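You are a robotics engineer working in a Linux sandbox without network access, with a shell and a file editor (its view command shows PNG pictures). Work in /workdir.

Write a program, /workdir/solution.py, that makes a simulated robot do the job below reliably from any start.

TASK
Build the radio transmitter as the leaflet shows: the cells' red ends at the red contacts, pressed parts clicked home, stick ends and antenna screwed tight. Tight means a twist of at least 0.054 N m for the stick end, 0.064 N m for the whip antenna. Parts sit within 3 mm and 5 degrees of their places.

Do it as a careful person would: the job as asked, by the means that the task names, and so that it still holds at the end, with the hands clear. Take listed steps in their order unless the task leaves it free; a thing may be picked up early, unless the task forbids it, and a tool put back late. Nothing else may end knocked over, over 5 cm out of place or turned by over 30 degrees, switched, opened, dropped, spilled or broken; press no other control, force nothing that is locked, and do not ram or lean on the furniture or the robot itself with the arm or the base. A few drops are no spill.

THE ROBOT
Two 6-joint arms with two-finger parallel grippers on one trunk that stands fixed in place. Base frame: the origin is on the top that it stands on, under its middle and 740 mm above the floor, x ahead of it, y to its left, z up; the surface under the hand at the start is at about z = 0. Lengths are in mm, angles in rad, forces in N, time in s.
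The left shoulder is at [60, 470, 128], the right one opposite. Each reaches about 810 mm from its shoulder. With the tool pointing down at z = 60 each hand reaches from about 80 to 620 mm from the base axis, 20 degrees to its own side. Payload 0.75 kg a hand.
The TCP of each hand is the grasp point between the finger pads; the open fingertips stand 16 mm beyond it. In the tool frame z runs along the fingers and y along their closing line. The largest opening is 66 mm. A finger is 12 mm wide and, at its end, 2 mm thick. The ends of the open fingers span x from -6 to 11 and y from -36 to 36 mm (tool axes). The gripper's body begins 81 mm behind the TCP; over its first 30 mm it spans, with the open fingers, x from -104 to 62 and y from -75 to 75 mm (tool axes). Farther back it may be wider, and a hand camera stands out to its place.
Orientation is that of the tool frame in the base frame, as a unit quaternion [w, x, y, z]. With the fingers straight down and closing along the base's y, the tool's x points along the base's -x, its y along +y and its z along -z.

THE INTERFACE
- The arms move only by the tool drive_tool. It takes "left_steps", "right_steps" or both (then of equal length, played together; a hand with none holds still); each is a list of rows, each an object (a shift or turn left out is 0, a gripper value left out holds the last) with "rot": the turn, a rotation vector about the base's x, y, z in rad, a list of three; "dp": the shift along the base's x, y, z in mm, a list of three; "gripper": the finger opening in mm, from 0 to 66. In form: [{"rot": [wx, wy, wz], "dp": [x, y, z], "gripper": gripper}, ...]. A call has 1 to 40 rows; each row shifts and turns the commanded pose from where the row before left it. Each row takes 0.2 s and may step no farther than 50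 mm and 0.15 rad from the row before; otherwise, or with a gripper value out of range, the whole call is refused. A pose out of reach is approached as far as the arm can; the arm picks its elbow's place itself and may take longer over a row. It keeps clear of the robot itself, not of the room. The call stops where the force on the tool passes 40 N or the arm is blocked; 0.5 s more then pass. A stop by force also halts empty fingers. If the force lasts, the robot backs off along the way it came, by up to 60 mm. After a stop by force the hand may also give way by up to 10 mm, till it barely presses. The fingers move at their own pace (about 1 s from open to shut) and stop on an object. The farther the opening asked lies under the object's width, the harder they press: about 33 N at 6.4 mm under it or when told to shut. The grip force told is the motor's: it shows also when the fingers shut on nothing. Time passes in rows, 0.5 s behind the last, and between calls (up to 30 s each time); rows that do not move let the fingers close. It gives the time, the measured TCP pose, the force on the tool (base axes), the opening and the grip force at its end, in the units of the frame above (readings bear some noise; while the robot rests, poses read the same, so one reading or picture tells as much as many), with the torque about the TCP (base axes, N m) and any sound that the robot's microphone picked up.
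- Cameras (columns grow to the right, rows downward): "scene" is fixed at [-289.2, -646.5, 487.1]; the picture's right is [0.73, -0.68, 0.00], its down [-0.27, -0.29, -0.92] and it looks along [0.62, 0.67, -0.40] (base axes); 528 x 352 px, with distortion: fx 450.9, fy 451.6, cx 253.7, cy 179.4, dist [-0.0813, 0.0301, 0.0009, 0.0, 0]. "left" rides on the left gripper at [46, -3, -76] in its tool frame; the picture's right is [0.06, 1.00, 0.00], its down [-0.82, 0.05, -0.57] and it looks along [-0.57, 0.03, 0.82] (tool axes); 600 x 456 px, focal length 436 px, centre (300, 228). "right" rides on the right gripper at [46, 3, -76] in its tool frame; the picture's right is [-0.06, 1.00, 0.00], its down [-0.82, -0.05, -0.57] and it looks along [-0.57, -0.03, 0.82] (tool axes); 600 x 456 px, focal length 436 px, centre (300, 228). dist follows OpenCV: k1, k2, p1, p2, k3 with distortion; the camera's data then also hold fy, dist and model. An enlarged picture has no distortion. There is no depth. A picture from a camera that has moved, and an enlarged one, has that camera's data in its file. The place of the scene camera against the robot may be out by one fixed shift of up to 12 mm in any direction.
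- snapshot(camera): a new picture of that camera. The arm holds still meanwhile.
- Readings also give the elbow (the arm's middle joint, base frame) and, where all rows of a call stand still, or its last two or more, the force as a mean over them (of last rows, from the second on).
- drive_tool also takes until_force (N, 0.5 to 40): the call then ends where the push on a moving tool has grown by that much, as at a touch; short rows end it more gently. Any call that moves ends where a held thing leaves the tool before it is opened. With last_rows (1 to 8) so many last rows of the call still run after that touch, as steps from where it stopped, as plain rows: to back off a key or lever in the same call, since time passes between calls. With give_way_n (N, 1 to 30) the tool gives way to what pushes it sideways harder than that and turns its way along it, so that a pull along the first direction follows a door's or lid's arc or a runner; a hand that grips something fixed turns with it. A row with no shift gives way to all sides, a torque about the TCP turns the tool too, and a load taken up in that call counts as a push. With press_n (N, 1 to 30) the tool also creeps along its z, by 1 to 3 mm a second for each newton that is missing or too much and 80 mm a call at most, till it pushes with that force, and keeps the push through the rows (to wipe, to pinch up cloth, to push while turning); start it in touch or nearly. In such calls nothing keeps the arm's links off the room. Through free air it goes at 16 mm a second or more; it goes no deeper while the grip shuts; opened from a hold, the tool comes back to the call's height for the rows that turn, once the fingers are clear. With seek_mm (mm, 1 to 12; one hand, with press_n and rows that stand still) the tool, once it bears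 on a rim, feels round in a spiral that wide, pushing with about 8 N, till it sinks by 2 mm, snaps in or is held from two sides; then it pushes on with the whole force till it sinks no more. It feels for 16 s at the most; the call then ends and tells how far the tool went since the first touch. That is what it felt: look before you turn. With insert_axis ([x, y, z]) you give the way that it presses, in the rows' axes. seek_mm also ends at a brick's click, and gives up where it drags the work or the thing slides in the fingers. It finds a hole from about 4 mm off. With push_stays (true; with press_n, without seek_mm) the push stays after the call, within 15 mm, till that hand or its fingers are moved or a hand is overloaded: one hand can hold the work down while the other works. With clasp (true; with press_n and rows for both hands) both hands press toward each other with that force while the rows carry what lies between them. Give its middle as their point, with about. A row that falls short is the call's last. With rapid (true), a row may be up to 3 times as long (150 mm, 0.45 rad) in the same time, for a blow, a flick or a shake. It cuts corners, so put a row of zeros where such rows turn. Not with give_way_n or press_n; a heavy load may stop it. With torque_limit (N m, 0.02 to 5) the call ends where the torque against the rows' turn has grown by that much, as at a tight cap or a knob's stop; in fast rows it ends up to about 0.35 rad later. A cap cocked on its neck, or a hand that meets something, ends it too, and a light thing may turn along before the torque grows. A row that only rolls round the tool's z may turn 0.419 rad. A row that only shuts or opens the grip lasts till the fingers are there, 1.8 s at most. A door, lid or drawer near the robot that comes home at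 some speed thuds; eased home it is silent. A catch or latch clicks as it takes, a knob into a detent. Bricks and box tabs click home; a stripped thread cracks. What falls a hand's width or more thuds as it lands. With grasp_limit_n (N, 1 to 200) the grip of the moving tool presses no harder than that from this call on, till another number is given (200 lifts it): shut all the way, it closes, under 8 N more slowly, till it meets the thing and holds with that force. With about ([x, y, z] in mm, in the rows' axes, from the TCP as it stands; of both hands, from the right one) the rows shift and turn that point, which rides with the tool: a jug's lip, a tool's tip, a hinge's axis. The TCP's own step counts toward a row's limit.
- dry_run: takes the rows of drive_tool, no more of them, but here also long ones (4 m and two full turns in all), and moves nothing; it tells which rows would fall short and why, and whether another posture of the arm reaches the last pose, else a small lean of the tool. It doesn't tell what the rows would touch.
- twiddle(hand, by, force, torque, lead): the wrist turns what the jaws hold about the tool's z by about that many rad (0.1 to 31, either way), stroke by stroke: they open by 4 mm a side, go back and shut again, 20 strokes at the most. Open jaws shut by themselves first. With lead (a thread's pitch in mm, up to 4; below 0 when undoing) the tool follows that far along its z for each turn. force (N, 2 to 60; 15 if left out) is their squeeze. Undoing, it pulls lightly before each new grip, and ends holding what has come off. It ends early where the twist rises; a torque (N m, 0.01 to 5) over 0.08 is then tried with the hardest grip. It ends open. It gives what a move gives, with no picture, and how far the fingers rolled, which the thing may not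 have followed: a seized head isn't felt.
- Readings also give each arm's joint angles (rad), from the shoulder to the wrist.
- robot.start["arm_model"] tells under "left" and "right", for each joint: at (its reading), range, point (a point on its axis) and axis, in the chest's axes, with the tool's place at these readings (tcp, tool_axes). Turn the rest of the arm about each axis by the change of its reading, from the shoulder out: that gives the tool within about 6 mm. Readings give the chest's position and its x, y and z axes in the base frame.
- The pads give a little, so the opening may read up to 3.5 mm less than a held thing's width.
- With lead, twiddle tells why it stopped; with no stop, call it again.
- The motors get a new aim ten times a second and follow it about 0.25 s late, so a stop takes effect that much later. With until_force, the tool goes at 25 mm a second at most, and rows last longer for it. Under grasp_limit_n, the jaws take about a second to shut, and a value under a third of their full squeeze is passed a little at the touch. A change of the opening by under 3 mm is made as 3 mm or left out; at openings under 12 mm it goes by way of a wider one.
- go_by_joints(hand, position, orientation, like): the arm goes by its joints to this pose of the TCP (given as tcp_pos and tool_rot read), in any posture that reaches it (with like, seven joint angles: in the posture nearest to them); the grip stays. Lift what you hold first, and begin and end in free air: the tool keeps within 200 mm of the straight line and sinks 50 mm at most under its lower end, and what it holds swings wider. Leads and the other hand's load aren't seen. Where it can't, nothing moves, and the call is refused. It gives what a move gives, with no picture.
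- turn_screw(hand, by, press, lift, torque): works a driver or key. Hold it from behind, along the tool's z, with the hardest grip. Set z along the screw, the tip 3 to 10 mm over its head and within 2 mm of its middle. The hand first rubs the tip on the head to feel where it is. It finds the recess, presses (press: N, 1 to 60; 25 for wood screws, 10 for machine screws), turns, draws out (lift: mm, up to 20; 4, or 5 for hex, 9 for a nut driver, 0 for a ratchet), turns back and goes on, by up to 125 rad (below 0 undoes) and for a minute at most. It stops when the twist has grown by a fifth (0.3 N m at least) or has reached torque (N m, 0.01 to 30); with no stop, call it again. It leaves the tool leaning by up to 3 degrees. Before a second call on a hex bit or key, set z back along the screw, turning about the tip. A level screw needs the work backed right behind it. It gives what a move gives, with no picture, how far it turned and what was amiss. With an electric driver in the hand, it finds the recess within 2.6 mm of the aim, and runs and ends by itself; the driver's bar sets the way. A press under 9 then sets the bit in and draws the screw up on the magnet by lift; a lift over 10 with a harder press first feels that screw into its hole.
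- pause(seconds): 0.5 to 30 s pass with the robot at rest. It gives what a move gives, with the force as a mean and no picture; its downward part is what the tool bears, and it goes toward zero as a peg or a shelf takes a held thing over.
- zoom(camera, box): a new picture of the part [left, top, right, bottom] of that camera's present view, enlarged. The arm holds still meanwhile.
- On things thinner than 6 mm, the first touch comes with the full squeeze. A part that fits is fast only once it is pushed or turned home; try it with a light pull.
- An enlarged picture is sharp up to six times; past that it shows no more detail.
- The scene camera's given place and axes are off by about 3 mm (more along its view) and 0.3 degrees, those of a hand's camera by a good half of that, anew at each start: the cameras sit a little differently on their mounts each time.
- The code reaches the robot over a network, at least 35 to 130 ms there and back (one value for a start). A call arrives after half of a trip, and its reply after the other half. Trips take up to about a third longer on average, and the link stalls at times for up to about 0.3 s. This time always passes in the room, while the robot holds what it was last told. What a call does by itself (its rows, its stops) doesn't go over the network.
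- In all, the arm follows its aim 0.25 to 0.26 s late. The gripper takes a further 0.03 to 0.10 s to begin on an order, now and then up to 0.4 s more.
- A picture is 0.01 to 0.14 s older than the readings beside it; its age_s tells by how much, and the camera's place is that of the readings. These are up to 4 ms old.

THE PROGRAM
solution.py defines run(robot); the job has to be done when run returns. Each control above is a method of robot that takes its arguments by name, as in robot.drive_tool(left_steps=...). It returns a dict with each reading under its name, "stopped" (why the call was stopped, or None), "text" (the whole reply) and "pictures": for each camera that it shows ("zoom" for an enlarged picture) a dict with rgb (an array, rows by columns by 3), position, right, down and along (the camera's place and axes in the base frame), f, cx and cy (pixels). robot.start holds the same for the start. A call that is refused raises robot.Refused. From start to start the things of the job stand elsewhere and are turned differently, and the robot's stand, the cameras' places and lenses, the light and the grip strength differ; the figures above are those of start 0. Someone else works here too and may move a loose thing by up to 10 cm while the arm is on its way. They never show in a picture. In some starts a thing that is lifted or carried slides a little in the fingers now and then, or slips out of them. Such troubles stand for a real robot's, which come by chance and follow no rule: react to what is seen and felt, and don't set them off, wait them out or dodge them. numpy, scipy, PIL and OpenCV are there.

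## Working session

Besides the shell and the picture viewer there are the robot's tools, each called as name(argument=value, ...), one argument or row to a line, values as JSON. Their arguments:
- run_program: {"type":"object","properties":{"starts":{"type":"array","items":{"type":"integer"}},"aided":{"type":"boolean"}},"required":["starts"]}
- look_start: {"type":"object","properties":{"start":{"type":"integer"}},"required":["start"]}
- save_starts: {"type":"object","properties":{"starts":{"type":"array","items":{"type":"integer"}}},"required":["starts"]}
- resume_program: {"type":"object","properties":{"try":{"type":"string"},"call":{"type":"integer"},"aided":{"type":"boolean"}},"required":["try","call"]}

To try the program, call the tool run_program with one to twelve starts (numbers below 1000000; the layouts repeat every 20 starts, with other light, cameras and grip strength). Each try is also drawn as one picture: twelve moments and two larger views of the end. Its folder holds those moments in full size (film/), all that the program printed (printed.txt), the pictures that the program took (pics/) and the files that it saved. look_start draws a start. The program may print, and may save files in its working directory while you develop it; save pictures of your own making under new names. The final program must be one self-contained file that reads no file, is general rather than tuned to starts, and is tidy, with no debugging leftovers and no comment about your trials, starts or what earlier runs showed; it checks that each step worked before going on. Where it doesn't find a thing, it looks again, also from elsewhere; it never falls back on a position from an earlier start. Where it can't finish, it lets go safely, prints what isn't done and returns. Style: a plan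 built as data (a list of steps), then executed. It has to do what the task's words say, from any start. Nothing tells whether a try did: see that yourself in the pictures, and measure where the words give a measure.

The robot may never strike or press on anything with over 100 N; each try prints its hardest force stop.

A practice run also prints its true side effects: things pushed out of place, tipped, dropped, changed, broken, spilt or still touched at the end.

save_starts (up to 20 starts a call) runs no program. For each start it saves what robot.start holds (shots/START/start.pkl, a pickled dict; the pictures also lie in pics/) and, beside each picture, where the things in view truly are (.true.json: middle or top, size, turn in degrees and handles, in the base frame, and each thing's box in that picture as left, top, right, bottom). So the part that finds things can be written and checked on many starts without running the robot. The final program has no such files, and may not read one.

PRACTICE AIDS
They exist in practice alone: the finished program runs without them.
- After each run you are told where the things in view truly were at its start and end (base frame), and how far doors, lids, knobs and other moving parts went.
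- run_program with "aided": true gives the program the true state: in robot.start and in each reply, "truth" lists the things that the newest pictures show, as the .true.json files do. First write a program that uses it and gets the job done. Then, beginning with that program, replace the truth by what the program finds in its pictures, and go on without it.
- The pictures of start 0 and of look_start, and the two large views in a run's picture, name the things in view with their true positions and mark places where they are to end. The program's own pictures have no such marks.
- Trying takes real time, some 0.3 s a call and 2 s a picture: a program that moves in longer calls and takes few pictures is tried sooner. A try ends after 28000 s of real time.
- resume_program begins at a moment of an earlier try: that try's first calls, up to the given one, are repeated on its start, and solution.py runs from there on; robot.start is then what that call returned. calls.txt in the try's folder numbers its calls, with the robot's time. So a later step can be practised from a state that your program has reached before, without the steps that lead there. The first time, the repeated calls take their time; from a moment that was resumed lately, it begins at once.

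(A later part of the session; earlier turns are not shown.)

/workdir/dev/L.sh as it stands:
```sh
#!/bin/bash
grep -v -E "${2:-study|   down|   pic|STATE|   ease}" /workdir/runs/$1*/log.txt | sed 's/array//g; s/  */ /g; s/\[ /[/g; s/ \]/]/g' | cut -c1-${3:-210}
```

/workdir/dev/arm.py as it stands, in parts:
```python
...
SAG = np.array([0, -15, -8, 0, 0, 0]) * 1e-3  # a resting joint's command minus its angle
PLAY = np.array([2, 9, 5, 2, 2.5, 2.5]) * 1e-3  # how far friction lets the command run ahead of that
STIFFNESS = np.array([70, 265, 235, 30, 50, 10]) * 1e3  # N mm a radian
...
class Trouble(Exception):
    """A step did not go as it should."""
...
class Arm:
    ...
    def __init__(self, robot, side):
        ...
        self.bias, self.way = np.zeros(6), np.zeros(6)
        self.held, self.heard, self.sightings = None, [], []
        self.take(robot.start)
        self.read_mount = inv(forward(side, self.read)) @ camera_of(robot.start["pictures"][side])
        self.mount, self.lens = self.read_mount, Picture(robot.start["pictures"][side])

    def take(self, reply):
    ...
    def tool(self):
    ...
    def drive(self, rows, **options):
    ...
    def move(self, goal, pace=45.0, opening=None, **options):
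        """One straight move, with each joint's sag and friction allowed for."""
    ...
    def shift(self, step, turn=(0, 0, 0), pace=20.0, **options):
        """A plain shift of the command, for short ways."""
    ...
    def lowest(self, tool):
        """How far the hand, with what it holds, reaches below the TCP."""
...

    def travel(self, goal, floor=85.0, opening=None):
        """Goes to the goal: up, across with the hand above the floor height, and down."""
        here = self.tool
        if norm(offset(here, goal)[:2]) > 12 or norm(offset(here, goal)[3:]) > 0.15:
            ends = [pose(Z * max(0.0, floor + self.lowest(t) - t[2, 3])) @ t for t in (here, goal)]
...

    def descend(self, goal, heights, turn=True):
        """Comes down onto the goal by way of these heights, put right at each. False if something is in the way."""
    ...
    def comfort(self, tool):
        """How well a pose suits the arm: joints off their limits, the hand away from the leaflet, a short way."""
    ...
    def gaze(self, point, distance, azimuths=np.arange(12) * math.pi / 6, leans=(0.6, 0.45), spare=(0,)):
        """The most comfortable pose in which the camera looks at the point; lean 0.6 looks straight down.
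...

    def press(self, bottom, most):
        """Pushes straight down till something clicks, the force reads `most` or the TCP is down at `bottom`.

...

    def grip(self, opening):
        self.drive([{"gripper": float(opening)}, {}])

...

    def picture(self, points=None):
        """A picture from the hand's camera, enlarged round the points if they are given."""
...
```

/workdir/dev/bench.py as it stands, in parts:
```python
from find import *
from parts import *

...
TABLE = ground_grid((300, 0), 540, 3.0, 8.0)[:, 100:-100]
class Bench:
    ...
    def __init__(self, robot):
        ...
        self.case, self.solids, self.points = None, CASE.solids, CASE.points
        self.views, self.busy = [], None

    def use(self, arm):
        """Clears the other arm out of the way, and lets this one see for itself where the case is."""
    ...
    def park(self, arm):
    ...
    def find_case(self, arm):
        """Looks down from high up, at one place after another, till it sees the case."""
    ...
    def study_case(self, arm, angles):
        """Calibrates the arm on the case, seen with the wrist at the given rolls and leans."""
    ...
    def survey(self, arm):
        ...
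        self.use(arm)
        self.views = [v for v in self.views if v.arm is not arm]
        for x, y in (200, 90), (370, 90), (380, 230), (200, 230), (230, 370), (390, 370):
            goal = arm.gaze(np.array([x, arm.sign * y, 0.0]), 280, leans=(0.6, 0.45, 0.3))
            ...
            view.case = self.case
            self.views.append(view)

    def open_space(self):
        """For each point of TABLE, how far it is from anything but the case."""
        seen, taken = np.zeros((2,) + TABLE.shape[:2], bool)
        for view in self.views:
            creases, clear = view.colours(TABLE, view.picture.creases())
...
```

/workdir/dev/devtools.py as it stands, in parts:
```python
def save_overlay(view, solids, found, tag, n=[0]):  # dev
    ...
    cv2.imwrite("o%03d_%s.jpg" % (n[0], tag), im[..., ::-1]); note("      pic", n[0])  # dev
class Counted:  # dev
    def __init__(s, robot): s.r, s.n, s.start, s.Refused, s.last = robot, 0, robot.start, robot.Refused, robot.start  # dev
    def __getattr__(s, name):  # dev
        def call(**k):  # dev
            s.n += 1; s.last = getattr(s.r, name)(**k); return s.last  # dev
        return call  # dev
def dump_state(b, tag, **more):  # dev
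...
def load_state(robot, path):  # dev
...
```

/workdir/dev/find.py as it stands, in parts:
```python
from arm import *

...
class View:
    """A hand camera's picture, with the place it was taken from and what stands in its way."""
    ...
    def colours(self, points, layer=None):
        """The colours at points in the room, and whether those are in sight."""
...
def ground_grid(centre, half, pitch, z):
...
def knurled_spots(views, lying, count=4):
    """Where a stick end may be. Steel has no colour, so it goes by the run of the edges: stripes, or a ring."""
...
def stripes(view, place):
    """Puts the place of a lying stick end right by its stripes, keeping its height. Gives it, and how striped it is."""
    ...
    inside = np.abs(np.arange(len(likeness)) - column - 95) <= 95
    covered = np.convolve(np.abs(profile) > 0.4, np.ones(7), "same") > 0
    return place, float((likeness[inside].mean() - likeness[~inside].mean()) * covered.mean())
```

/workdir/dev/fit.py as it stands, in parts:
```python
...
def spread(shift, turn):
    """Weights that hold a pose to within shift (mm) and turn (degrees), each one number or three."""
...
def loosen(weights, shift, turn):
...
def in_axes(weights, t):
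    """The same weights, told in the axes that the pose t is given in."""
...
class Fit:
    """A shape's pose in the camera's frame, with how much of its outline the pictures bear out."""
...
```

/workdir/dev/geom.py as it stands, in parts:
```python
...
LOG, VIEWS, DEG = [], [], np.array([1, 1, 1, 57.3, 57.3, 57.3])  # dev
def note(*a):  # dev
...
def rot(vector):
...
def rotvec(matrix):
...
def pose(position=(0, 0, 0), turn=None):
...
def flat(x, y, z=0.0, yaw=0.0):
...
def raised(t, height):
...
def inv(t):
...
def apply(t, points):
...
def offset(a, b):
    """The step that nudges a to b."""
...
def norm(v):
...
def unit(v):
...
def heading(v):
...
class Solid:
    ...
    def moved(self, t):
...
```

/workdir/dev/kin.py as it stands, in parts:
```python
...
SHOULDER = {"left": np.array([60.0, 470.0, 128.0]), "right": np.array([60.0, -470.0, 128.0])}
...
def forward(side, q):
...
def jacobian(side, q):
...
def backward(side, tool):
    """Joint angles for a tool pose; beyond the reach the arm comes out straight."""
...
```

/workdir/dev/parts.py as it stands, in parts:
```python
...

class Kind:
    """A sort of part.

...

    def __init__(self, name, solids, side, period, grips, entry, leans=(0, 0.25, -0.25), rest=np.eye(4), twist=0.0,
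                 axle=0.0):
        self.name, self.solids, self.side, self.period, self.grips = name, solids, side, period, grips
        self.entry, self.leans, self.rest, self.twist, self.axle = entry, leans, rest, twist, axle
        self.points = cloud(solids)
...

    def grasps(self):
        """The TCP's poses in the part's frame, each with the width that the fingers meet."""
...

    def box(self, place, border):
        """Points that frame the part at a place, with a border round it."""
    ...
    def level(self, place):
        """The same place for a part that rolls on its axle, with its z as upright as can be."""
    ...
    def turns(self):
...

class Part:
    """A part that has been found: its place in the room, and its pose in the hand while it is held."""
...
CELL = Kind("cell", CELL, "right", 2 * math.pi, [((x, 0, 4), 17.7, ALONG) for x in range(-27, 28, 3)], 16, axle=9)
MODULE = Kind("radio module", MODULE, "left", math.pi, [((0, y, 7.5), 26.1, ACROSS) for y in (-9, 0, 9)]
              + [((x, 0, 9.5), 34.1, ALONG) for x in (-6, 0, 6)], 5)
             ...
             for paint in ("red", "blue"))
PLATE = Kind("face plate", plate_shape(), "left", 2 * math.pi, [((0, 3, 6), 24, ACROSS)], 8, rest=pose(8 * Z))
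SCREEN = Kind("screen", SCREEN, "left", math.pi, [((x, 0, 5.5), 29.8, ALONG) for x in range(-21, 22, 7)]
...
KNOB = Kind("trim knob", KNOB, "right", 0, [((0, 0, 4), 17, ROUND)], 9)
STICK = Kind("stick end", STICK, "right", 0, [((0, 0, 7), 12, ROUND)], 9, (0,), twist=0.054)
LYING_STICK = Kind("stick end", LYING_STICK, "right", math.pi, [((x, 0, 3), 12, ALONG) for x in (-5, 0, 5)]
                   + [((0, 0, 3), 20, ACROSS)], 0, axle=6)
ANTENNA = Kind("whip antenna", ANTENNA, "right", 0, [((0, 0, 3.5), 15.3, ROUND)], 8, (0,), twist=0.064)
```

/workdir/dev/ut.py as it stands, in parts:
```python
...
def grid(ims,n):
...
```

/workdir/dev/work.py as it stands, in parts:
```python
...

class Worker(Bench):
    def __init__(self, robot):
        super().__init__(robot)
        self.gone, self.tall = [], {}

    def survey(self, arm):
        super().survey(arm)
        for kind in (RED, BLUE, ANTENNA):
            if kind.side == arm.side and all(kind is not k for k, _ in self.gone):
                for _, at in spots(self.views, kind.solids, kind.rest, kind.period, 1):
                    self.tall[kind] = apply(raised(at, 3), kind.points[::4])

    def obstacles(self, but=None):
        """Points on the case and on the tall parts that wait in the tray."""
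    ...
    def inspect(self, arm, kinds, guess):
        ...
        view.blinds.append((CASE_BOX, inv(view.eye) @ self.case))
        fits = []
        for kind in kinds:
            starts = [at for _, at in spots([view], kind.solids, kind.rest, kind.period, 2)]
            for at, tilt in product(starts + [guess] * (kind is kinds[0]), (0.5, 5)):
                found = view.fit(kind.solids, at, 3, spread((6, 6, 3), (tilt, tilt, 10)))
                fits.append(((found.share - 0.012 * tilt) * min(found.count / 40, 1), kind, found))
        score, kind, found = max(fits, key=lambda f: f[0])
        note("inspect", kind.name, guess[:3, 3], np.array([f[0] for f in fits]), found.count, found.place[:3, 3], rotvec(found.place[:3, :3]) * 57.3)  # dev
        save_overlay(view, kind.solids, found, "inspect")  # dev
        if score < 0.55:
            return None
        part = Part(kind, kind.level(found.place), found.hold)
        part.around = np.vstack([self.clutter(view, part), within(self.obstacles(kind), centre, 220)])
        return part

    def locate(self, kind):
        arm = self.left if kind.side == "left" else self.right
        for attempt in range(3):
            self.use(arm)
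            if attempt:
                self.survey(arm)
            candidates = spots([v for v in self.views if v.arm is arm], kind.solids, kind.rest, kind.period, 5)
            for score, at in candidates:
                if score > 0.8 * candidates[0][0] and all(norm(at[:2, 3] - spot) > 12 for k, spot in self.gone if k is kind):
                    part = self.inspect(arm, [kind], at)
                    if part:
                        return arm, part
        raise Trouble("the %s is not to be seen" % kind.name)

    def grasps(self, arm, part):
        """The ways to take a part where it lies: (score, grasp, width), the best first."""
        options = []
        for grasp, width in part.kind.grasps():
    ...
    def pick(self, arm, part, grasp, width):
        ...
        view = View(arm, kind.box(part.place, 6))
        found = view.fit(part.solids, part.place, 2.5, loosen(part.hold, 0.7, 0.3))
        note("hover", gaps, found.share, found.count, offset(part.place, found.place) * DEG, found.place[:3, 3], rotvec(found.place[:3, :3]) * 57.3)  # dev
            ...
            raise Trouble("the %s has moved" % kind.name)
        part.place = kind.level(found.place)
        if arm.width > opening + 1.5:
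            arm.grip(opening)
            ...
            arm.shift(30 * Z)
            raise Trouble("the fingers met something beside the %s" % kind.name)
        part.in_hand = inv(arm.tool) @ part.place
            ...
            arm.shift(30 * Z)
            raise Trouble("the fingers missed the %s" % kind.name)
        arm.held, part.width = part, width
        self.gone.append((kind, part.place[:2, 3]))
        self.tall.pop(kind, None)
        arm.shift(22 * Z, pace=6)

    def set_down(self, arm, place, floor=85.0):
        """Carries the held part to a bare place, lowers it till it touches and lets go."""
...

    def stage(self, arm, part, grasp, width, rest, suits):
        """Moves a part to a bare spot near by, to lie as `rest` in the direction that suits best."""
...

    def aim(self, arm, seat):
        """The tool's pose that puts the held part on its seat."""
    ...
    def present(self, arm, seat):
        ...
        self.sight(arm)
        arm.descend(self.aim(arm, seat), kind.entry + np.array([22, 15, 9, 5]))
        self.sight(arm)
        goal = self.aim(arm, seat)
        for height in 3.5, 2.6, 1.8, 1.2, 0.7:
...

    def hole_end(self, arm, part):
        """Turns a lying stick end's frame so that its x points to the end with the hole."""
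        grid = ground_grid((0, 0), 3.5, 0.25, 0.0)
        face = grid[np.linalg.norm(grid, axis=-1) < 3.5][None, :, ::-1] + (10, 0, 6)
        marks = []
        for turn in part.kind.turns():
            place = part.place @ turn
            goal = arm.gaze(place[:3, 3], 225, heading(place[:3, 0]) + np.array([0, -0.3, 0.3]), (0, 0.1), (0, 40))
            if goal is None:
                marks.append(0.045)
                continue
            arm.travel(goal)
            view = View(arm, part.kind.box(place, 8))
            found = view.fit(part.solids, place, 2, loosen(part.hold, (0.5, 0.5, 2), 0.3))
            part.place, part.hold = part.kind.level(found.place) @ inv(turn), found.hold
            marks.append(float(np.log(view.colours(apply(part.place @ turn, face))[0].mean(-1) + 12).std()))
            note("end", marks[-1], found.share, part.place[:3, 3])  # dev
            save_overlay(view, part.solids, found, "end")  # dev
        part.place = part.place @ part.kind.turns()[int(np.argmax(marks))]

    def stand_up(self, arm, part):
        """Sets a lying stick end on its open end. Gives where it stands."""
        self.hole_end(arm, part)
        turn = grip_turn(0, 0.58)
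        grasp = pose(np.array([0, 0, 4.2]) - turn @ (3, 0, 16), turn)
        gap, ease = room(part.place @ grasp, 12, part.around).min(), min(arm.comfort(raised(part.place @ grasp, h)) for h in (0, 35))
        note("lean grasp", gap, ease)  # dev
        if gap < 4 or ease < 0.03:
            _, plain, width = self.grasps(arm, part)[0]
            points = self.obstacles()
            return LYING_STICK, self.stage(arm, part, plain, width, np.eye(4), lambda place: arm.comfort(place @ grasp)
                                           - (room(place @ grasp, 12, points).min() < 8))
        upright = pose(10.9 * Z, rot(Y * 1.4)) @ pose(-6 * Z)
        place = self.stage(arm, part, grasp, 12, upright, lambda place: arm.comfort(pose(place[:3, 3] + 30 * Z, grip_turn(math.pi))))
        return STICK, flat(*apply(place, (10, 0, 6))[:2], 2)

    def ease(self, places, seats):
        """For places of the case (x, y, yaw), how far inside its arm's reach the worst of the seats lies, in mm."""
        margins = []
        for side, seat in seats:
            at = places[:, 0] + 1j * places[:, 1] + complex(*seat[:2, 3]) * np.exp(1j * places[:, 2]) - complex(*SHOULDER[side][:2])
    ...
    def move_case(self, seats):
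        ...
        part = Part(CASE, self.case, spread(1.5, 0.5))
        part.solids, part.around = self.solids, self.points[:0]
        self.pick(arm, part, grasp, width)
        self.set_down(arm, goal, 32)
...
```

View /workdir/pics/a.png

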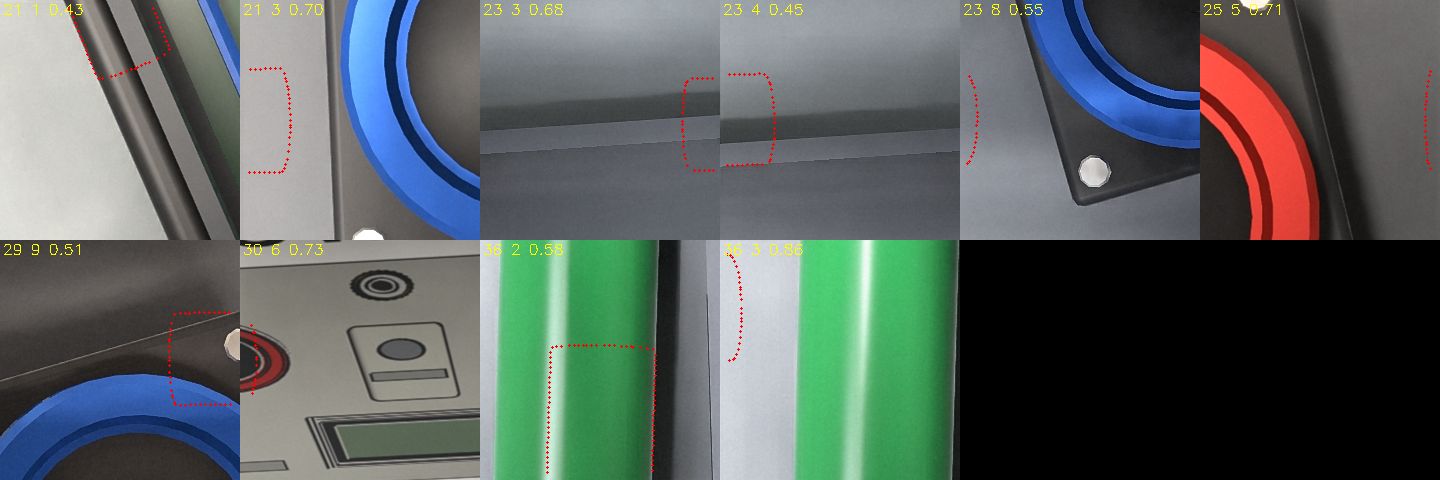

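```bash
cd /workdir/dev; mkdir -p old; cp *.py old/; python3 - <<'E'
import re
def sub(f,a,b,n=1):
    s=open(f).read(); assert s.count(a)>=1,(f,a); open(f,'w').write(s.replace(a,b) if n==0 else s.replace(a,b,n))
def cut(f,a,b,new):
    s=open(f).read(); i=s.index(a); j=s.index(b,i) if b else len(s); open(f,'w').write(s[:i]+new+s[j:])
sub('find.py','''    return place, float((likeness[inside].mean() - likeness[~inside].mean()) * covered.mean())''',
'''    in_sight = view.colours(apply(place, grid[120:201:20, 60:261:20]))[1]
    return place, float((likeness[inside].mean() - likeness[~inside].mean()) * covered.mean() * in_sight.mean()) ** 2''')
sub('find.py','''    covered = np.convolve''','''    covered = np.convolve''')
sub('parts.py','from arm import *','from find import *')
cut('parts.py','    def grasps(self):','    def box(','''    def spots(self, views, count):
        return spots(views, self.solids, self.rest, self.period, count)

    def fit(self, view, guess, doubt, hold):
        found = view.fit(self.solids, guess, doubt, hold)
        found.place = self.level(found.place)
        return found

    def grasps(self):
        """The TCP's poses in the part's frame, each with the width that the fingers meet."""
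        for point, width, azimuths in self.grips:
            for turn in (grip_turn(azimuth, lean) for azimuth in azimuths for lean in self.leans):
                yield pinch(point, turn), width

''')
sub('parts.py','''class Kind:
''','''def pinch(point, turn):
    """The tool's pose that has the point between the fingertips."""
    return pose(point - turn @ (3, 0, 16), turn)


class Kind:
''')
sub('parts.py','''rest=np.eye(4), twist=0.0,
                 axle=0.0):''','''rest=np.eye(4), axle=0.0):''')
sub('parts.py','''self.entry, self.leans, self.rest, self.twist, self.axle = entry, leans, rest, twist, axle''','''self.entry, self.leans, self.rest, self.axle = entry, leans, rest, axle''')
sub('parts.py','''class Part:''','''class Knurled(Kind):
    """A stick end, upright or lying; it is found by its edges and stripes."""

    def spots(self, views, count):
        return knurled_spots(views, bool(self.axle), count)

    def fit(self, view, guess, doubt, hold):
        if not self.axle:
            return super().fit(view, guess, doubt, hold)
        place, share = stripes(view, guess)
        found = Fit(inv(view.eye) @ place, share, 100, hold)
        found.place, found.hold = place, hold
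        return found


class Part:''')
cut('parts.py','STICK = Kind("stick end", STICK','','''STICK = Knurled("stick end", STICK, "right", 0, [((0, 0, 7), 12, ROUND)], 9, (0,))
LYING_STICK = Knurled("stick end", LYING_STICK, "right", math.pi,
                      [((x, 0, 3), 12, ALONG) for x in (-5, 0, 5)] + [((0, 0, 3), 20, ACROSS)], 0, axle=6)
ANTENNA = Kind("whip antenna", ANTENNA, "right", 0, [((0, 0, 3.5), 15.3, ROUND)], 8, (0,))
''')
sub('bench.py','from find import *\n','')
# arm
sub('arm.py','''self.held, self.heard, self.sightings = None, [], []''','''self.held, self.heard, self.sightings, self.floor = None, [], [], 85.0''')
sub('arm.py','''    def travel(self, goal, floor=85.0, opening=None):
        """Goes to the goal: up, across with the hand above the floor height, and down."""
        here = self.tool
''','''    def travel(self, goal, floor=None, opening=None):
        """Goes to the goal: up, across with the hand above the floor height, and down."""
        here, floor = self.tool, floor or self.floor
''')
cut('arm.py','    def press(self','    def grip(','''    def give(self):
        """How the soft joints let the tool shift and turn for each newton that pushes it up."""
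        slope = jacobian(self.side, self.read)
        return slope @ (slope[2] / STIFFNESS)

    def press(self, level, most):
        """Pushes straight down till something clicks or the load is `most`; well above the TCP height `level`, lightly.

        Under the load the tool would drift and lean, so the command is led against that. The push is taken off
        again. Gives how far above `level` the TCP was under the load.
        """
        give, up = self.give(), np.eye(6)[2]
        softness, drift = give[2], give / give[2] - up
        lag = led = blocked = 0.0
        while not self.heard and self.force[2] < 36 and self.tool[2, 3] > level - 4 \\
                and lag < softness * (most if self.tool[2, 3] < level + 3 else min(most, 11)):
            height, down = self.tool[2, 3], 1.5 + blocked
            step = -down * up - drift * (lag + blocked * down - led)
            led = lag + blocked * down
            if self.drive([{"dp": list(step[:3]), "rot": list(step[3:])}, {}])["stopped"]:
                return self.tool[2, 3] - level
            blocked = np.clip(1 - (height - self.tool[2, 3]) / down, 0, 1)
            lag = max(0.0, lag + down - (height - self.tool[2, 3]))
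            note("   press", lag / softness, self.tool[2, 3] - level, self.tool[:2, 3], self.force, self.width)  # dev
        height, step = self.tool[2, 3], lag * up + led * drift
        self.shift(step[:3], step[3:], pace=5)
        return height - level

    def lean(self, force):
        """Bears down with so many newtons more. Gives the turn that the command now has against the tool."""
        step = -self.give() * force
        self.shift(step[:3], step[3:], pace=3)
        return rot(step[3:])

    def twist(self, angle, lead):
        """Turns the held part clockwise about its own axis. Gives the torque that it meets."""
        axis = lead @ forward(self.side, self.read + SAG + PLAY * self.way)[:3, 2]
        about, rows = forward(self.side, self.read)[:3, 0] * self.held.in_hand[0, 3], int(angle / 0.15) + 1
        self.drive([{"rot": list(axis * angle / rows)}] * rows + [{}, {}], about=list(about))
        return self.reply[self.side + "_torque"][2]

    def torque(self):
        """The torque about the upright, as a mean of several readings."""
        return float(np.mean([self.drive([{}, {}])[self.side + "_torque"][2] for _ in range(4)]))

''')
cut('arm.py','    def grip(','    def picture(','''    def grip(self, opening, squeeze=200):
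        self.drive([{"gripper": float(opening)}, {}], grasp_limit_n=squeeze)

    def let_go(self, opening, lift=35.0):
        self.held = None
        self.grip(min(66, opening))
        self.shift(lift * Z, pace=10)

''')
# work
cut('work.py','class Worker(Bench):','    def obstacles','''class Worker(Bench):
    def __init__(self, robot):
        super().__init__(robot)
        self.mounted, self.tall = [], {}

    def survey(self, arm):
        super().survey(arm)
        for kind in (RED, BLUE, ANTENNA):
            if kind.side == arm.side and kind not in self.mounted:
                for _, at in kind.spots(arm.views, 1):
                    self.tall[kind] = apply(raised(at, 3), kind.points[::4])

''')
cut('work.py','        fits = []\n','    def grasps(','''        fits = []
        for kind in kinds:
            starts = [at for _, at in kind.spots([view], 2)] + [guess] * (kind is kinds[0])
            for at, tilt in product(starts, (0.5, 5)):
                found = kind.fit(view, at, 3, spread((6, 6, 3), (tilt, tilt, 10)))
                fits.append(((found.share - 0.012 * tilt) * min(found.count / 40, 1), kind, found))
        score, kind, found = max(fits, key=lambda f: f[0])
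        note("inspect", kind.name, kind.axle, guess[:3, 3], np.array([f[0] for f in fits]), found.count, found.place[:3, 3], rotvec(found.place[:3, :3]) * 57.3)  # dev
        save_overlay(view, kind.solids, found, "inspect")  # dev
        if score < kind.proof:
            return None
        part = Part(kind, found.place, found.hold)
        part.around = np.vstack([self.clutter(view, part), within(self.obstacles(kind), centre, 220)])
        return part

    def locate(self, arm, kinds):
        """Finds a part that lies in one of these ways; the table is looked over anew if it isn't where it was."""
        for attempt in range(3):
            if attempt or not arm.views:
                self.survey(arm)
            candidates = []
            for kind in kinds:
                found = [(score, at) for score, at in kind.spots(arm.views, 10) if not len(within(arm.gone, at[:3, 3], 8))]
                candidates += [(score / kind.likeness, kind, at) for score, at in found[:2 + attempt] if score > 0.7 * found[0][0]]
            note("candidates", [(round(s, 2), k.axle, at[:2, 3].round()) for s, k, at in candidates])  # dev
            for _, kind, at in sorted(candidates, key=lambda c: -c[0]):
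                part = self.inspect(arm, [kind] + [other for other in kinds if other is not kind], at)
                if part:
                    return part
        raise Trouble("the %s is not to be seen" % kinds[0].name)

''')
sub('parts.py','''    def __init__(self, name, solids, side''','''    proof, likeness = 0.55, 1.0  # the share of its outline that proves it; the score it has among spots

    def __init__(self, name, solids, side''')
sub('parts.py','''by its edges and stripes."""
''','''by its edges and stripes."""

    proof = 0.7

    @property
    def likeness(self):
        return 0.5 if self.axle else 0.8
''')
sub('work.py','found = view.fit(part.solids, part.place, 2.5, loosen(part.hold, 0.7, 0.3))','found = kind.fit(view, part.place, 2.5, loosen(part.hold, 0.7, 0.3))')
sub('work.py','part.place = kind.level(found.place)\n','part.place = found.place\n')
sub('work.py','''        self.gone.append((kind, part.place[:2, 3]))
''','''        arm.gone = np.vstack([arm.gone, apply(part.place, kind.points)])
''')
sub('work.py','def set_down(self, arm, place, floor=85.0):','def set_down(self, arm, place, floor=None):')
cut('work.py','    def stage(','    def aim(','''    def bare_spot(self, arm, part, grasp, width, rest, suits=lambda place: 0.0):
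        """A place on the bare table near a part, where it can lie as `rest`, in the direction that suits best."""
        kind, space = part.kind, self.open_space()
        from_case = np.linalg.norm(np.maximum(np.abs(apply(inv(self.case), TABLE)[..., :2]) - (94, 66), 0), axis=-1)
        distance = np.linalg.norm(TABLE[..., :2] - part.place[:2, 3], axis=-1)
        reach = np.linalg.norm(TABLE[..., :2] - SHOULDER[arm.side][:2], axis=-1)
        worth = np.minimum(np.minimum(space, from_case - 20), kind.radius + 28) - 0.04 * distance - 0.06 * np.abs(reach - 330)
        worth[TABLE[..., 0] > 400] = -np.inf
        points, best = self.obstacles(kind), (-np.inf,)
        for k in np.argsort(-worth[::6, ::6], axis=None)[:16]:
            for yaw in ROUND:
                place = flat(*TABLE[::6, ::6].reshape(-1, 3)[k, :2], 0, yaw) @ rest
                score = 0.01 * worth[::6, ::6].flat[k] + min(arm.comfort(place @ grasp), arm.comfort(raised(place @ grasp, 40))) \\
                    + suits(place) - (room(place @ grasp, width, points).min() < 8)
                best = max(best, (score, place), key=lambda b: b[0])
        note("spot", best[0], best[1][:3, 3])  # dev
        return best[1]

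    def restage(self, arm, part, grasp, width, place, kinds):
        """Moves a part to a place from where it can be taken better, and finds it there again."""
        self.pick(arm, part, grasp, width)
        self.set_down(arm, place)
        middle = apply(part.place, part.corners.mean(0))
        part = self.inspect(arm, kinds, flat(*middle[:2], 0, heading(part.place[:3, 0])))
        if part is None:
            raise Trouble("the %s is not where it was put" % kinds[0].name)
        return part

    def measure(self, arm):
        """Sees how the held part sits between the fingers."""
        part, arm.held = arm.held, None
        guess = arm.tool @ part.in_hand
        view = View(arm, part.kind.box(guess, 4))
        arm.held = part
        found = view.fit(part.solids, guess, 2.5, in_axes(spread((2, 1, 1.2), (2, 3, 2)), arm.tool), 5)
        if found.share < 0.6:
            slid = [arm.tool @ pose((3, 0, 14 + drop), rot(Y * turn)) @ pose((-3, 0, -14)) @ part.in_hand
                    for drop in (0, 4) for turn in (0, -0.15, 0.15, -0.35, 0.35)]
            found = max([found] + [view.fit(part.solids, at, 4, in_axes(spread((3, 1, 3), (2, 6, 2)), arm.tool), 5) for at in slid],
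                        key=lambda f: f.share + 0.08 * (f is found))
        note("in hand", found.share, found.count, offset(part.in_hand, inv(arm.tool) @ found.place) * DEG, (inv(arm.tool) @ found.place)[:3, 3], arm.width)  # dev
        save_overlay(view, part.solids, found, "hand")  # dev
        if found.share < 0.4:
            raise Trouble("the %s can't be made out between the fingers" % part.kind.name)
        part.in_hand = inv(arm.tool) @ found.place

    def sight(self, arm):
        """Puts the case's place right by a picture from where the hand is."""
        view, fits = View(arm), []
        for doubt in 2, 5, 10:
            fits.append(view.fit(self.solids, self.case, doubt, spread((doubt, doubt, 0.7), (0.25, 0.25, doubt / 3)), 5))
            if fits[-1].share > 0.65:
                break
        found = max(fits, key=lambda f: f.share)
        note("sight", np.array([f.share for f in fits]), found.count, offset(self.case, found.place) * DEG)  # dev
        save_overlay(view, self.solids, found, "case")  # dev
        if found.share < 0.45 or found.count < 40:
            raise Trouble("the case is not where it was")
        self.case = found.place

''')
sub('work.py','''        arm.descend(self.aim(arm, seat), kind.entry + np.array([22, 15, 9, 5]))
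        self.sight(arm)
''','''        arm.descend(self.aim(arm, seat), kind.entry + np.array([20, 12, 6]))
        self.measure(arm)
        self.sight(arm)
''')
cut('work.py','    def hole_end(','    def ease(','''    def hole_end(self, arm, part):
        """Looks at a lying stick end from both ends, for its height and to turn its frame's x toward the hole."""
        disc = ground_grid((0, 0), 3.5, 0.25, 0.0)
        face = disc[np.linalg.norm(disc, axis=-1) < 3.5][None, :, ::-1] + (10, 0, 6)
        rays, views = [(apply(part.place, 6 * Z), Z)], []
        for turn in part.kind.turns():
            place = part.place @ turn
            goal = arm.gaze(place[:3, 3], 225, heading(place[:3, 0]) + np.array([0, -0.3, 0.3]), (0, 0.1), (0, 40))
            if goal is not None:
                arm.travel(goal)
                view = View(arm, part.kind.box(place, 10))
                found = part.kind.fit(view, place, 2, part.hold)
                save_overlay(view, part.solids, found, "end")  # dev
                if found.share > 0.4:
                    middle = apply(found.place, 6 * Z)
                    rays.append((middle, unit(view.eye[:3, 3] - middle)))
                    views.append((turn, view, middle))
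        if not views:
            raise Trouble("the stick end has moved")
        across = [np.eye(3) - np.outer(way, way) for _, way in rays]
        middle = np.linalg.solve(sum(across), sum(a @ point for a, (point, _) in zip(across, rays)))
        part.place[:3, 3] = *middle[:2], max(middle[2] - 6, 0)
        marks = []
        for turn, view, seen in views:
            eye = view.eye[:3, 3]
            seen = eye + (seen - eye) * (eye[2] - middle[2]) / (eye[2] - seen[2])
            light = np.log(view.colours(apply(pose(seen - 6 * Z, (part.place @ turn)[:3, :3]), face))[0].mean(-1) + 12)
            marks.append((float(light.std()), turn))
        note("ends", [round(m[0], 3) for m in marks], part.place[:3, 3], heading(part.place[:3, 0]) * 57.3)  # dev
        marks.append((0.045 * (len(views) == 1), views[0][0] @ part.kind.turns()[1]))
        part.place = part.place @ max(marks, key=lambda m: m[0])[1]

    def stand_up(self, arm, part):
        """Sets a lying stick end on its open end, or first where the hand has the room for that."""
        self.hole_end(arm, part)
        grasp, points = pinch((0, 0, 4.2), grip_turn(0, 0.58)), self.obstacles()
        gap, ease = room(part.place @ grasp, 12, part.around).min(), min(arm.comfort(raised(part.place @ grasp, h)) for h in (0, 35))
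        note("lean grasp", gap, ease)  # dev
        if gap < 4 or ease < 0.03:
            _, plain, width = self.grasps(arm, part)[0]
            place = self.bare_spot(arm, part, plain, width, np.eye(4),
                                   lambda at: arm.comfort(at @ grasp) - (room(at @ grasp, 12, points).min() < 8))
            return self.restage(arm, part, plain, width, place, [LYING_STICK, STICK])
        place = self.bare_spot(arm, part, grasp, 12, pose(10.9 * Z, rot(Y * 1.4)) @ pose(-6 * Z),
                               lambda at: arm.comfort(pose(at[:3, 3] + 30 * Z, grip_turn(math.pi))))
        return self.restage(arm, part, grasp, 12, place, [STICK, LYING_STICK])

''')
sub('work.py','''        part.solids, part.around = self.solids, self.points[:0]
''','''        part.around = self.points[:0]
''')
# bench: views live on the arms
sub('arm.py','''        self.take(robot.start)
''','''        self.views, self.gone = [], None  # the last survey of its side of the table, and points on what has left since
        self.take(robot.start)
''')
sub('bench.py','''        self.views, self.busy = [], None
''','''        self.busy = None
''')
sub('bench.py','''        self.views = [v for v in self.views if v.arm is not arm]
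''','''        arm.views, arm.gone = [], np.zeros((0, 3))
''')
sub('bench.py','self.views.append(view)','arm.views.append(view)')
sub('bench.py','for view in self.views:','for view in self.left.views + self.right.views:')
sub('devtools.py','b.views','b.left.views+b.right.views',0)
E
cat > job.py <<'E'
from work import *

# ---------------------------------------------------------------- building

ROLL_RANGE = 2.7  # the wrist screws from minus this to plus this


class Builder(Worker):
    """The plan's actions. Each checks its work and raises Trouble if that is amiss."""

    def learn(self, side):
        arm = self.arms[side == "right"]
        self.study_case(arm, [(1.5, 0.5), (-1.5, 0.5), (0, 0.1), (2.4, 0.1), (-2.4, 0.1)])
        self.survey(arm)

    def settle_case(self):
        """Has the case where the arms reach all of its seats."""
        seats = [(step.details["kind"].side, step.details["seat"]) for step in PLAN if "seat" in step.details]
        for attempt in range(4):
            ease = self.ease(np.array([[*self.case[:2, 3], heading(self.case[:3, 0])]]), seats)[0]
            note("case ease", ease, self.case[:3, 3], heading(self.case[:3, 0]) * 57.3)  # dev
            if ease > 10:
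                return
            mover = self.move_case(seats)
            for arm in sorted(self.arms, key=lambda a: a is not mover):
                self.study_case(arm, [(1.1, 0.1), (-1.1, 0.1)])
        raise Trouble("the case can't be brought within reach")

    def fetch(self, kind, seat):
        """Gets a part into the hand so that it can go to its seat. Gives the arm."""
        arm = self.use(self.arms[kind.side == "right"])
        if arm.held:
            return arm
        kinds = [kind] + [LYING_STICK] * (kind is STICK)
        part = self.locate(arm, kinds)
        for attempt in range(5):
            if part.kind is LYING_STICK:
                part = self.stand_up(arm, part)
                continue
            score, grasp, width, part.seat = self.choose(arm, part, seat)
            alone, easy, easy_width = self.grasps(arm, part)[0]
            if score > alone - 0.25 or attempt > 2:
                self.pick(arm, part, grasp, width)
                return arm
            part = self.restage(arm, part, easy, easy_width, self.bare_spot(arm, part, easy, easy_width, kind.rest), kinds)
        raise Trouble("the %s can't be taken the right way" % kind.name)

    def insert(self, arm, force, done):
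        """Brings the held part to its seat and pushes it in, till done(its height over the seat) says so."""
        part = arm.held
        for attempt in range(2):
            arm.heard = []
            height = arm.press(self.present(arm, part.seat)[2, 3], force)
            note("pressed", height, arm.heard)  # dev
            if done(height):
                return
            arm.shift((part.kind.entry + 25) * Z, pace=5)
        raise Trouble("the %s doesn't go home" % part.kind.name)

    def click_in(self, kind, seat):
        arm = self.fetch(kind, seat)
        self.insert(arm, 36, lambda height: any("snap" in sound or "click" in sound for sound in arm.heard))
        self.leave(arm)

    def lay_in(self, kind, seat):
        arm = self.fetch(kind, seat)
        self.insert(arm, 12, lambda height: height < 2)
        self.leave(arm)

    def screw_on(self, kind, seat, torque):
        """Screws stroke by stroke. The squeeze is set so that the fingers slip well before the thread could strip."""
        arm = self.fetch(kind, seat)
        part, idle, turned = arm.held, [], 0.0
        self.insert(arm, 7, lambda height: height < 4.5)
        arm.floor = max(arm.floor, seat[2, 3] + part.corners[:, 2].max() + 18)
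        for stroke in range(9):
            self.regrip(arm, part, 25 if turned < 26 else 33)
            lead = arm.lean(4)
            while arm.read[5] < ROLL_RANGE - 0.3:
                angle = min(1.05 if turned > 12 else 1.8, ROLL_RANGE - arm.read[5])
                met, turned = arm.twist(angle, lead), turned + angle
                note("   twist", turned, met, arm.tool[:3, 3], arm.force, arm.width)  # dev
                if turned < 10:
                    idle.append(met)
                elif met - np.median(idle) > torque and arm.torque() - np.median(idle) > 1.4 * torque:
                    note("tight", turned, np.median(idle), arm.torque())  # dev
                    return self.leave(arm)
            arm.lean(-4)
        arm.let_go(part.width + 10)
        raise Trouble("the %s doesn't get tight" % kind.name)

    def regrip(self, arm, part, squeeze):
        """Lets go of a part on its thread, winds the wrist back, sees where the case has crept to, and grips anew."""

        def grasp():
            point, turn = apply(self.case @ part.seat, 5 * Z), grip_turn(0)
            roll = backward(arm.side, pinch(point, turn))[5] - arm.bias[5]
            return pinch(point, turn @ rot(Z * (-ROLL_RANGE - roll)))

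        arm.let_go(part.width + 9, 24)
        arm.move(raised(grasp(), 24), opening=part.width + 24)
        self.sight(arm, [(part.solids, self.case @ part.seat)])
        arm.grip(part.width + 10)
        if not arm.descend(grasp(), (14, 7, 3, 0)):
            raise Trouble("the fingers met something beside the %s" % part.kind.name)
        arm.grip(0, squeeze)
        note("regrip", arm.width, offset(grasp(), arm.tool) * DEG)  # dev
        if abs(arm.width - part.width) > 3:
            arm.grip(part.width + 10)
            raise Trouble("the fingers missed the %s" % part.kind.name)
        part.in_hand, arm.held = inv(arm.tool) @ self.case @ part.seat, part

    def leave(self, arm):
        """Lets go of a part in its seat and sees that it sits there."""
        part = arm.held
        kind, seat = part.kind, part.seat
        arm.let_go(part.width + 6)
        self.sight(arm, [(kind.solids, self.case @ seat)])
        view = View(arm, kind.box(self.case @ seat, 10))
        found = view.fit(kind.solids, self.case @ seat, 2, spread((2, 2, 1), 2), 5, [(self.solids, self.case)])
        miss = offset(seat, inv(self.case) @ found.place)
        note("set", found.share, found.count, miss * DEG)  # dev
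        save_overlay(view, kind.solids, found, "set")  # dev
        if found.share < 0.45 or norm(miss[:3]) > 3 or norm(miss[3:5]) > math.radians(5):
            raise Trouble("the %s doesn't sit right" % kind.name)
        self.mounted.append(kind)
        self.solids = self.solids[len(CASE_FLOOR) * (kind is PLATE):] + [solid.moved(seat) for solid in kind.solids]
        self.points = np.vstack([self.points, apply(seat, kind.points)])

    def put_aside(self, arm):
        """Sets what the hand holds down: a small part on the bare table, a big one where it came from."""
        part = arm.held
        place = part.place
        if part.kind.radius < 60:
            place = self.bare_spot(arm, part, inv(part.in_hand), part.width, part.kind.rest)
        self.set_down(arm, place)

    def regroup(self, thorough):
        """After a trouble: gets the hand clear and takes stock."""
        arm = self.busy
        arm.move(raised(arm.tool, max(0.0, arm.floor + arm.lowest(arm.tool) - arm.tool[2, 3])), pace=15)
        self.find_case(arm)
        if arm.held and (thorough or arm.held.kind not in (step.details.get("kind") for step in PLAN)):
            self.put_aside(arm)
        if self.left.views and self.right.views:
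            if not arm.held:
                self.survey(arm)
            self.settle_case()

    def withdraw(self):
        for arm in sorted(self.arms, key=lambda a: a is not self.busy):
            if arm.held:
                self.put_aside(arm)
            self.park(arm)


# ---------------------------------------------------------------- the plan


class Step:
    def __init__(self, name, action, **details):
        self.name, self.action, self.details = name, action, details


PLAN = [
    Step("look round with the left hand", Builder.learn, side="left"),
    Step("look round with the right hand", Builder.learn, side="right"),
    Step("set the case within reach", Builder.settle_case),
    Step("first cell", Builder.click_in, kind=CELL, seat=flat(-42, -38, 10.3)),
    Step("second cell", Builder.click_in, kind=CELL, seat=flat(42, -38, 10.3)),
    Step("radio module", Builder.click_in, kind=MODULE, seat=flat(0, 16, 6.5)),
    Step("red gimbal", Builder.lay_in, kind=RED, seat=flat(-50, 20, 6.5)),
    Step("blue gimbal", Builder.lay_in, kind=BLUE, seat=flat(50, 20, 6.5)),
    Step("face plate", Builder.click_in, kind=PLATE, seat=flat(0, 0, 30)),
    Step("screen", Builder.click_in, kind=SCREEN, seat=flat(0, -36, 33.1)),
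    Step("first trim knob", Builder.click_in, kind=KNOB, seat=flat(-74, 54, 35)),
    Step("second trim knob", Builder.click_in, kind=KNOB, seat=flat(74, 54, 35)),
    Step("first stick end", Builder.screw_on, kind=STICK, seat=flat(-50, 20, 42.1), torque=0.054),
    Step("second stick end", Builder.screw_on, kind=STICK, seat=flat(50, 20, 42.1), torque=0.054),
    Step("whip antenna", Builder.screw_on, kind=ANTENNA, seat=flat(0, 54, 35.1), torque=0.064),
]
TRIES = 4


def carry_out(builder, step):
    """Does one step of the plan, again after a trouble. False if it can't be done."""
    for attempt in range(TRIES):
        try:
            if attempt:
                builder.regroup(thorough=attempt > 1)
            step.action(builder, **step.details)
            return True
        except (Trouble, builder.left.robot.Refused) as trouble:
            print("%s: %s" % (step.name, trouble))
            note("TROUBLE", step.name, trouble)  # dev
    return False


def run(robot):
    robot = Counted(robot); LOG.append(open("log.txt", "w")); t0, c0 = time.time(), time.process_time()  # dev
    builder = Builder(robot)
    todo = list(PLAN)
    if RESUME: builder, more = load_state(robot, RESUME); todo = PLAN[more["n"]:]  # dev
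    while todo:
        note("=====", todo[0].name, "real", round(time.time() - t0), "cpu", round(time.process_time() - c0), "sim", robot.last["time"]); dump_state(builder, len(PLAN) - len(todo), n=len(PLAN) - len(todo))  # dev
        if not carry_out(builder, todo[0]):
            break
        todo.pop(0)
    try:
        builder.withdraw()
    except (Trouble, robot.Refused) as trouble:
        print("clearing the hands: %s" % trouble)
    print("not done: " + ", ".join(step.name for step in todo) if todo else "the transmitter is built")
    note("===== end real", round(time.time() - t0), "cpu", round(time.process_time() - c0), "sim", robot.last["time"])  # dev
E
python3 - <<'E'
def sub(f,a,b):
    s=open(f).read(); assert a in s,(f,a); open(f,'w').write(s.replace(a,b,1))
sub('/workdir/dev/work.py','def sight(self, arm):','def sight(self, arm, blinds=()):')
sub('/workdir/dev/work.py','(0.25, 0.25, doubt / 3)), 5))','(0.25, 0.25, doubt / 3)), 5, blinds))')
E
cat > b.sh <<'E'
#!/bin/bash
# b.sh [state.pkl]
cd /workdir/dev; echo "RESUME = '$1'  # dev" > resume.py; ./mk.sh geom.py kin.py fit.py shapes.py arm.py find.py parts.py bench.py devtools.py work.py resume.py job.py; cd ..; python3 -c "import solution"
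E
./b.sh; python3 -m pyflakes ../solution.py 2>&1 | head; grep -n "inside = \|covered = " find.py
```

```text
python3.13: No module named pyflakes
162:    inside = np.abs(np.arange(len(likeness)) - column - 95) <= 95
163:    covered = np.convolve(np.abs(profile) > 0.4, np.ones(7), "same") > 0
```

run_program(
  starts=[0],
  aided=true,
)

```text
start 0: the program crashed; ended at 44 s after 25 calls; force stops 0; side effects: none; picture: runs/028_start0/film.png
truly, at the start (base frame, mm): transmitter case middle [273.0, 32.0, 22.0], turned 84.0 degrees; red gimbal middle [395.0, -198.0, 28.0], turned -90.0 degrees; blue gimbal middle [318.0, -327.0, 28.0], turned 140.0 degrees; face plate middle [303.0, 302.0, 19.0], turned -74.0 degrees; screen middle [181.0, 314.0, 12.0], turned -74.0 degrees; radio module middle [225.0, 193.0, 14.0], turned 120.0 degrees; stick end middle [325.0, -185.0, 16.0], turned -90.0 degrees; trim knob middle [238.0, -260.0, 13.0], turned 175.0 degrees; round cell middle [169.0, -178.0, 9.0], turned 76.0 degrees; stick end middle [341.0, -229.0, 12.0], turned -171.0 degrees; trim knob middle [433.0, -356.0, 13.0], turned -27.0 degrees; round cell middle [166.0, -311.0, 9.0], turned -83.0 degrees; whip antenna middle [395.0, -344.0, 40.0], turned -90.0 degrees; transmitter leaflet middle [562.0, -17.0, 133.0], turned -90.0 degrees; gimbal tray middle [325.0, -263.0, 8.0], turned -90.0 degrees; face plate tray middle [268.0, 292.0, 7.0], turned -74.0 degrees
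truly, at the end (base frame, mm): transmitter case middle [273.0, 32.0, 22.0], turned 84.0 degrees; blue gimbal middle [318.0, -327.0, 28.0], turned 140.0 degrees; face plate middle [303.0, 302.0, 19.0], turned -74.0 degrees; screen middle [181.0, 314.0, 12.0], turned -74.0 degrees; radio module middle [225.0, 193.0, 14.0], turned 120.0 degrees; trim knob middle [238.0, -260.0, 13.0], turned 175.0 degrees; round cell middle [169.0, -178.0, 9.0], turned 76.0 degrees; stick end middle [341.0, -229.0, 12.0], turned -171.0 degrees; trim knob middle [433.0, -356.0, 13.0], turned -27.0 degrees; round cell middle [166.0, -311.0, 9.0], turned -83.0 degrees; whip antenna middle [395.0, -344.0, 40.0], turned -90.0 degrees; face plate tray middle [268.0, 292.0, 7.0], turned -74.0 degrees; gimbal tray middle [325.0, -263.0, 8.0], turned -90.0 degrees; transmitter leaflet middle [562.0, -17.0, 133.0], turned -90.0 degrees
Traceback (most recent call last):
  File "solution.py", line 1654, in run
    note("=====", todo[0].name, "real", round(time.time() - t0), "cpu", round(time.process_time() - c0), "sim", robot.last["time"]); dump_state(builder, len(PLAN) - len(todo), n=len(PLAN) - len(todo))  # dev
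                                                                                                                ~~~~~~~~~~^^^^^^^^
KeyError: 'time'
```

```bash
cd /workdir/dev; sed -i 's/robot.last\["time"\]/robot.t/' job.py; sed -i 's/s.n += 1; s.last = getattr(s.r, name)(\*\*k); return s.last/s.n += 1; s.last = getattr(s.r, name)(**k); s.t = s.last.get("time", s.t); return s.last/; s/^class Counted:  # dev/class Counted:  # dev\n    t = 0  # dev/' devtools.py; ./b.sh
```

```text
(no output)
```

run_program(
  starts=[0],
  aided=true,
)

```text
start 0: the program ran to its end; ended at 811 s after 576 calls; force stops 0; side effects: none; picture: runs/029_start0/film.png
truly, at the start (base frame, mm): transmitter case middle [273.0, 32.0, 22.0], turned 84.0 degrees; red gimbal middle [395.0, -198.0, 28.0], turned -90.0 degrees; blue gimbal middle [318.0, -327.0, 28.0], turned 140.0 degrees; face plate middle [303.0, 302.0, 19.0], turned -74.0 degrees; screen middle [181.0, 314.0, 12.0], turned -74.0 degrees; radio module middle [225.0, 193.0, 14.0], turned 120.0 degrees; stick end middle [325.0, -185.0, 16.0], turned -90.0 degrees; trim knob middle [238.0, -260.0, 13.0], turned 175.0 degrees; round cell middle [169.0, -178.0, 9.0], turned 76.0 degrees; stick end middle [341.0, -229.0, 12.0], turned -171.0 degrees; trim knob middle [433.0, -356.0, 13.0], turned -27.0 degrees; round cell middle [166.0, -311.0, 9.0], turned -83.0 degrees; whip antenna middle [395.0, -344.0, 40.0], turned -90.0 degrees; transmitter leaflet middle [562.0, -17.0, 133.0], turned -90.0 degrees; gimbal tray middle [325.0, -263.0, 8.0], turned -90.0 degrees; face plate tray middle [268.0, 292.0, 7.0], turned -74.0 degrees
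truly, at the end (base frame, mm): transmitter case middle [241.0, -26.0, 22.0], turned -171.0 degrees; red gimbal middle [293.0, -38.0, 28.0], turned 9.0 degrees; blue gimbal middle [195.0, -54.0, 28.0], turned 9.0 degrees; face plate middle [303.0, 302.0, 19.0], turned -75.0 degrees; screen middle [181.0, 314.0, 12.0], turned -74.0 degrees; radio module middle [243.0, -42.0, 15.0], turned -172.0 degrees; stick end middle [325.0, -185.0, 16.0], turned -90.0 degrees; trim knob middle [238.0, -260.0, 13.0], turned 175.0 degrees; round cell middle [193.0, 4.0, 20.0], turned -171.0 degrees; stick end middle [339.0, -227.0, 11.0], turned 152.0 degrees; trim knob middle [433.0, -356.0, 13.0], turned -27.0 degrees; round cell middle [276.0, 18.0, 19.0], turned -171.0 degrees; whip antenna middle [395.0, -344.0, 40.0], turned -90.0 degrees; face plate tray middle [268.0, 292.0, 7.0], turned -74.0 degrees; gimbal tray middle [325.0, -263.0, 8.0], turned -90.0 degrees
second cell: the case is not where it was
second cell: the case is not to be seen
second cell: the case is not to be seen
blue gimbal: the blue gimbal has moved
face plate: the case is not where it was
face plate: the case is not to be seen
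face plate: the case is not to be seen
face plate: the case is not to be seen
not done: face plate, screen, first trim knob, second trim knob, first stick end, second stick end, whip antenna
```

```bash
cd /workdir; dev/L.sh 029 'study|   down|   pic|   ease|   press|STATE|case\?' 170 | cut -c1-170 | tail -n +1 | grep -v -E "^(hover|gripped|in hand|sight|choose|inspect|candidates)" | head -150
```

```text
===== look round with the left hand real 0 cpu 0 sim 0
===== look round with the right hand real 31 cpu 1 sim 44.4
===== set the case within reach real 75 cpu 4 sim 90.2
case ease -44.99 [275.58 37.18 0.07] 85.26
case goal 260.0 -20.0 90.01 24.96 21.0
case grasp 0.19 left [-3. -64.5 35.] [1. 0. 0.]
 SAID left stopped in row 8 (left hand): the force on the tool changed by as much as was asked; the commanded pose now lies on the row's line, as far along as th
set down [-1.33 1.36 0.63 0.43 0.11 0.51] [-5.2 10.8 -3.1] stopped in row 8 (left hand): the force on the tool changed by as much as was asked; the commanded pose now lie
case ease 14.17 [254.05 -20.19 -0.06] 89.66
===== first cell real 132 cpu 7 sim 154.3
 SAID right heard: snap
pressed -0.58 ['snap']
set 0.63 120 [-0.98 0.1 0.62 0.27 -0.15 0.1]
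===== second cell real 188 cpu 10 sim 210.1
pressed 3.82 []
TROUBLE second cell the case is not where it was
TROUBLE second cell the case is not to be seen
TROUBLE second cell the case is not to be seen
spot 0.66 [348. -450. 0.]
 SAID right stopped in row 6 (right hand): the force on the tool changed by as much as was asked; the commanded pose now lies on the row's line, as far along as t
set down [0.11 -1.28 3.69 -0.05 -0.48 0.08] [3.3 -0.8 -0.8] stopped in row 6 (right hand): the force on the tool changed by as much as was asked; the commanded pose now l
case ease -79.37 [183. -4.94 0.31] 11.85
case goal 245.0 -20.0 190.01 25.29 8.4
case grasp 0.05 right [3. -64.5 35.] [-1. 0. 0.]
set down [0.66 0.02 2.54 0.42 -0.34 -0.12] [2.4 8.3 -2.5] None
case ease 19.81 [249.62 -18.88 -0.59] -170.26
 SAID right heard: snap
pressed 1.4 ['snap']
set 0.69 120 [-1.25 0.37 1.19 0.4 -0.33 -0.64]
===== radio module real 494 cpu 34 sim 484.7
 SAID left heard: snap
pressed -1.88 ['snap']
set 0.94 234 [-0.73 0.04 -1.16 -0.08 2.64 -0.82]
===== red gimbal real 557 cpu 37 sim 541.1
pressed -0.57 []
set 0.77 340 [0.29 0.33 -0.96 -0.71 0.08 0.26]
===== blue gimbal real 626 cpu 40 sim 607.0
TROUBLE blue gimbal the blue gimbal has moved
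case ease 20.33 [243.89 -21.62 0.26] -169.82
pressed -0.23 []
set 0.6 301 [-0.31 0.25 -0.61 -0.36 -0.32 -0.]
===== face plate real 724 cpu 44 sim 694.0
TROUBLE face plate the case is not where it was
TROUBLE face plate the case is not to be seen
TROUBLE face plate the case is not to be seen
TROUBLE face plate the case is not to be seen
 SAID left stopped in row 9 (left hand): the force on the tool changed by as much as was asked; the commanded pose now lies on the row's line, as far along as th
set down [-0.41 0.11 0.08 -0.09 0.32 -0.17] [-2.6 1.5 -0.2] stopped in row 9 (left hand): the force on the tool changed by as much as was asked; the commanded pose now li
===== end real 874 cpu 64 sim 811.3
```

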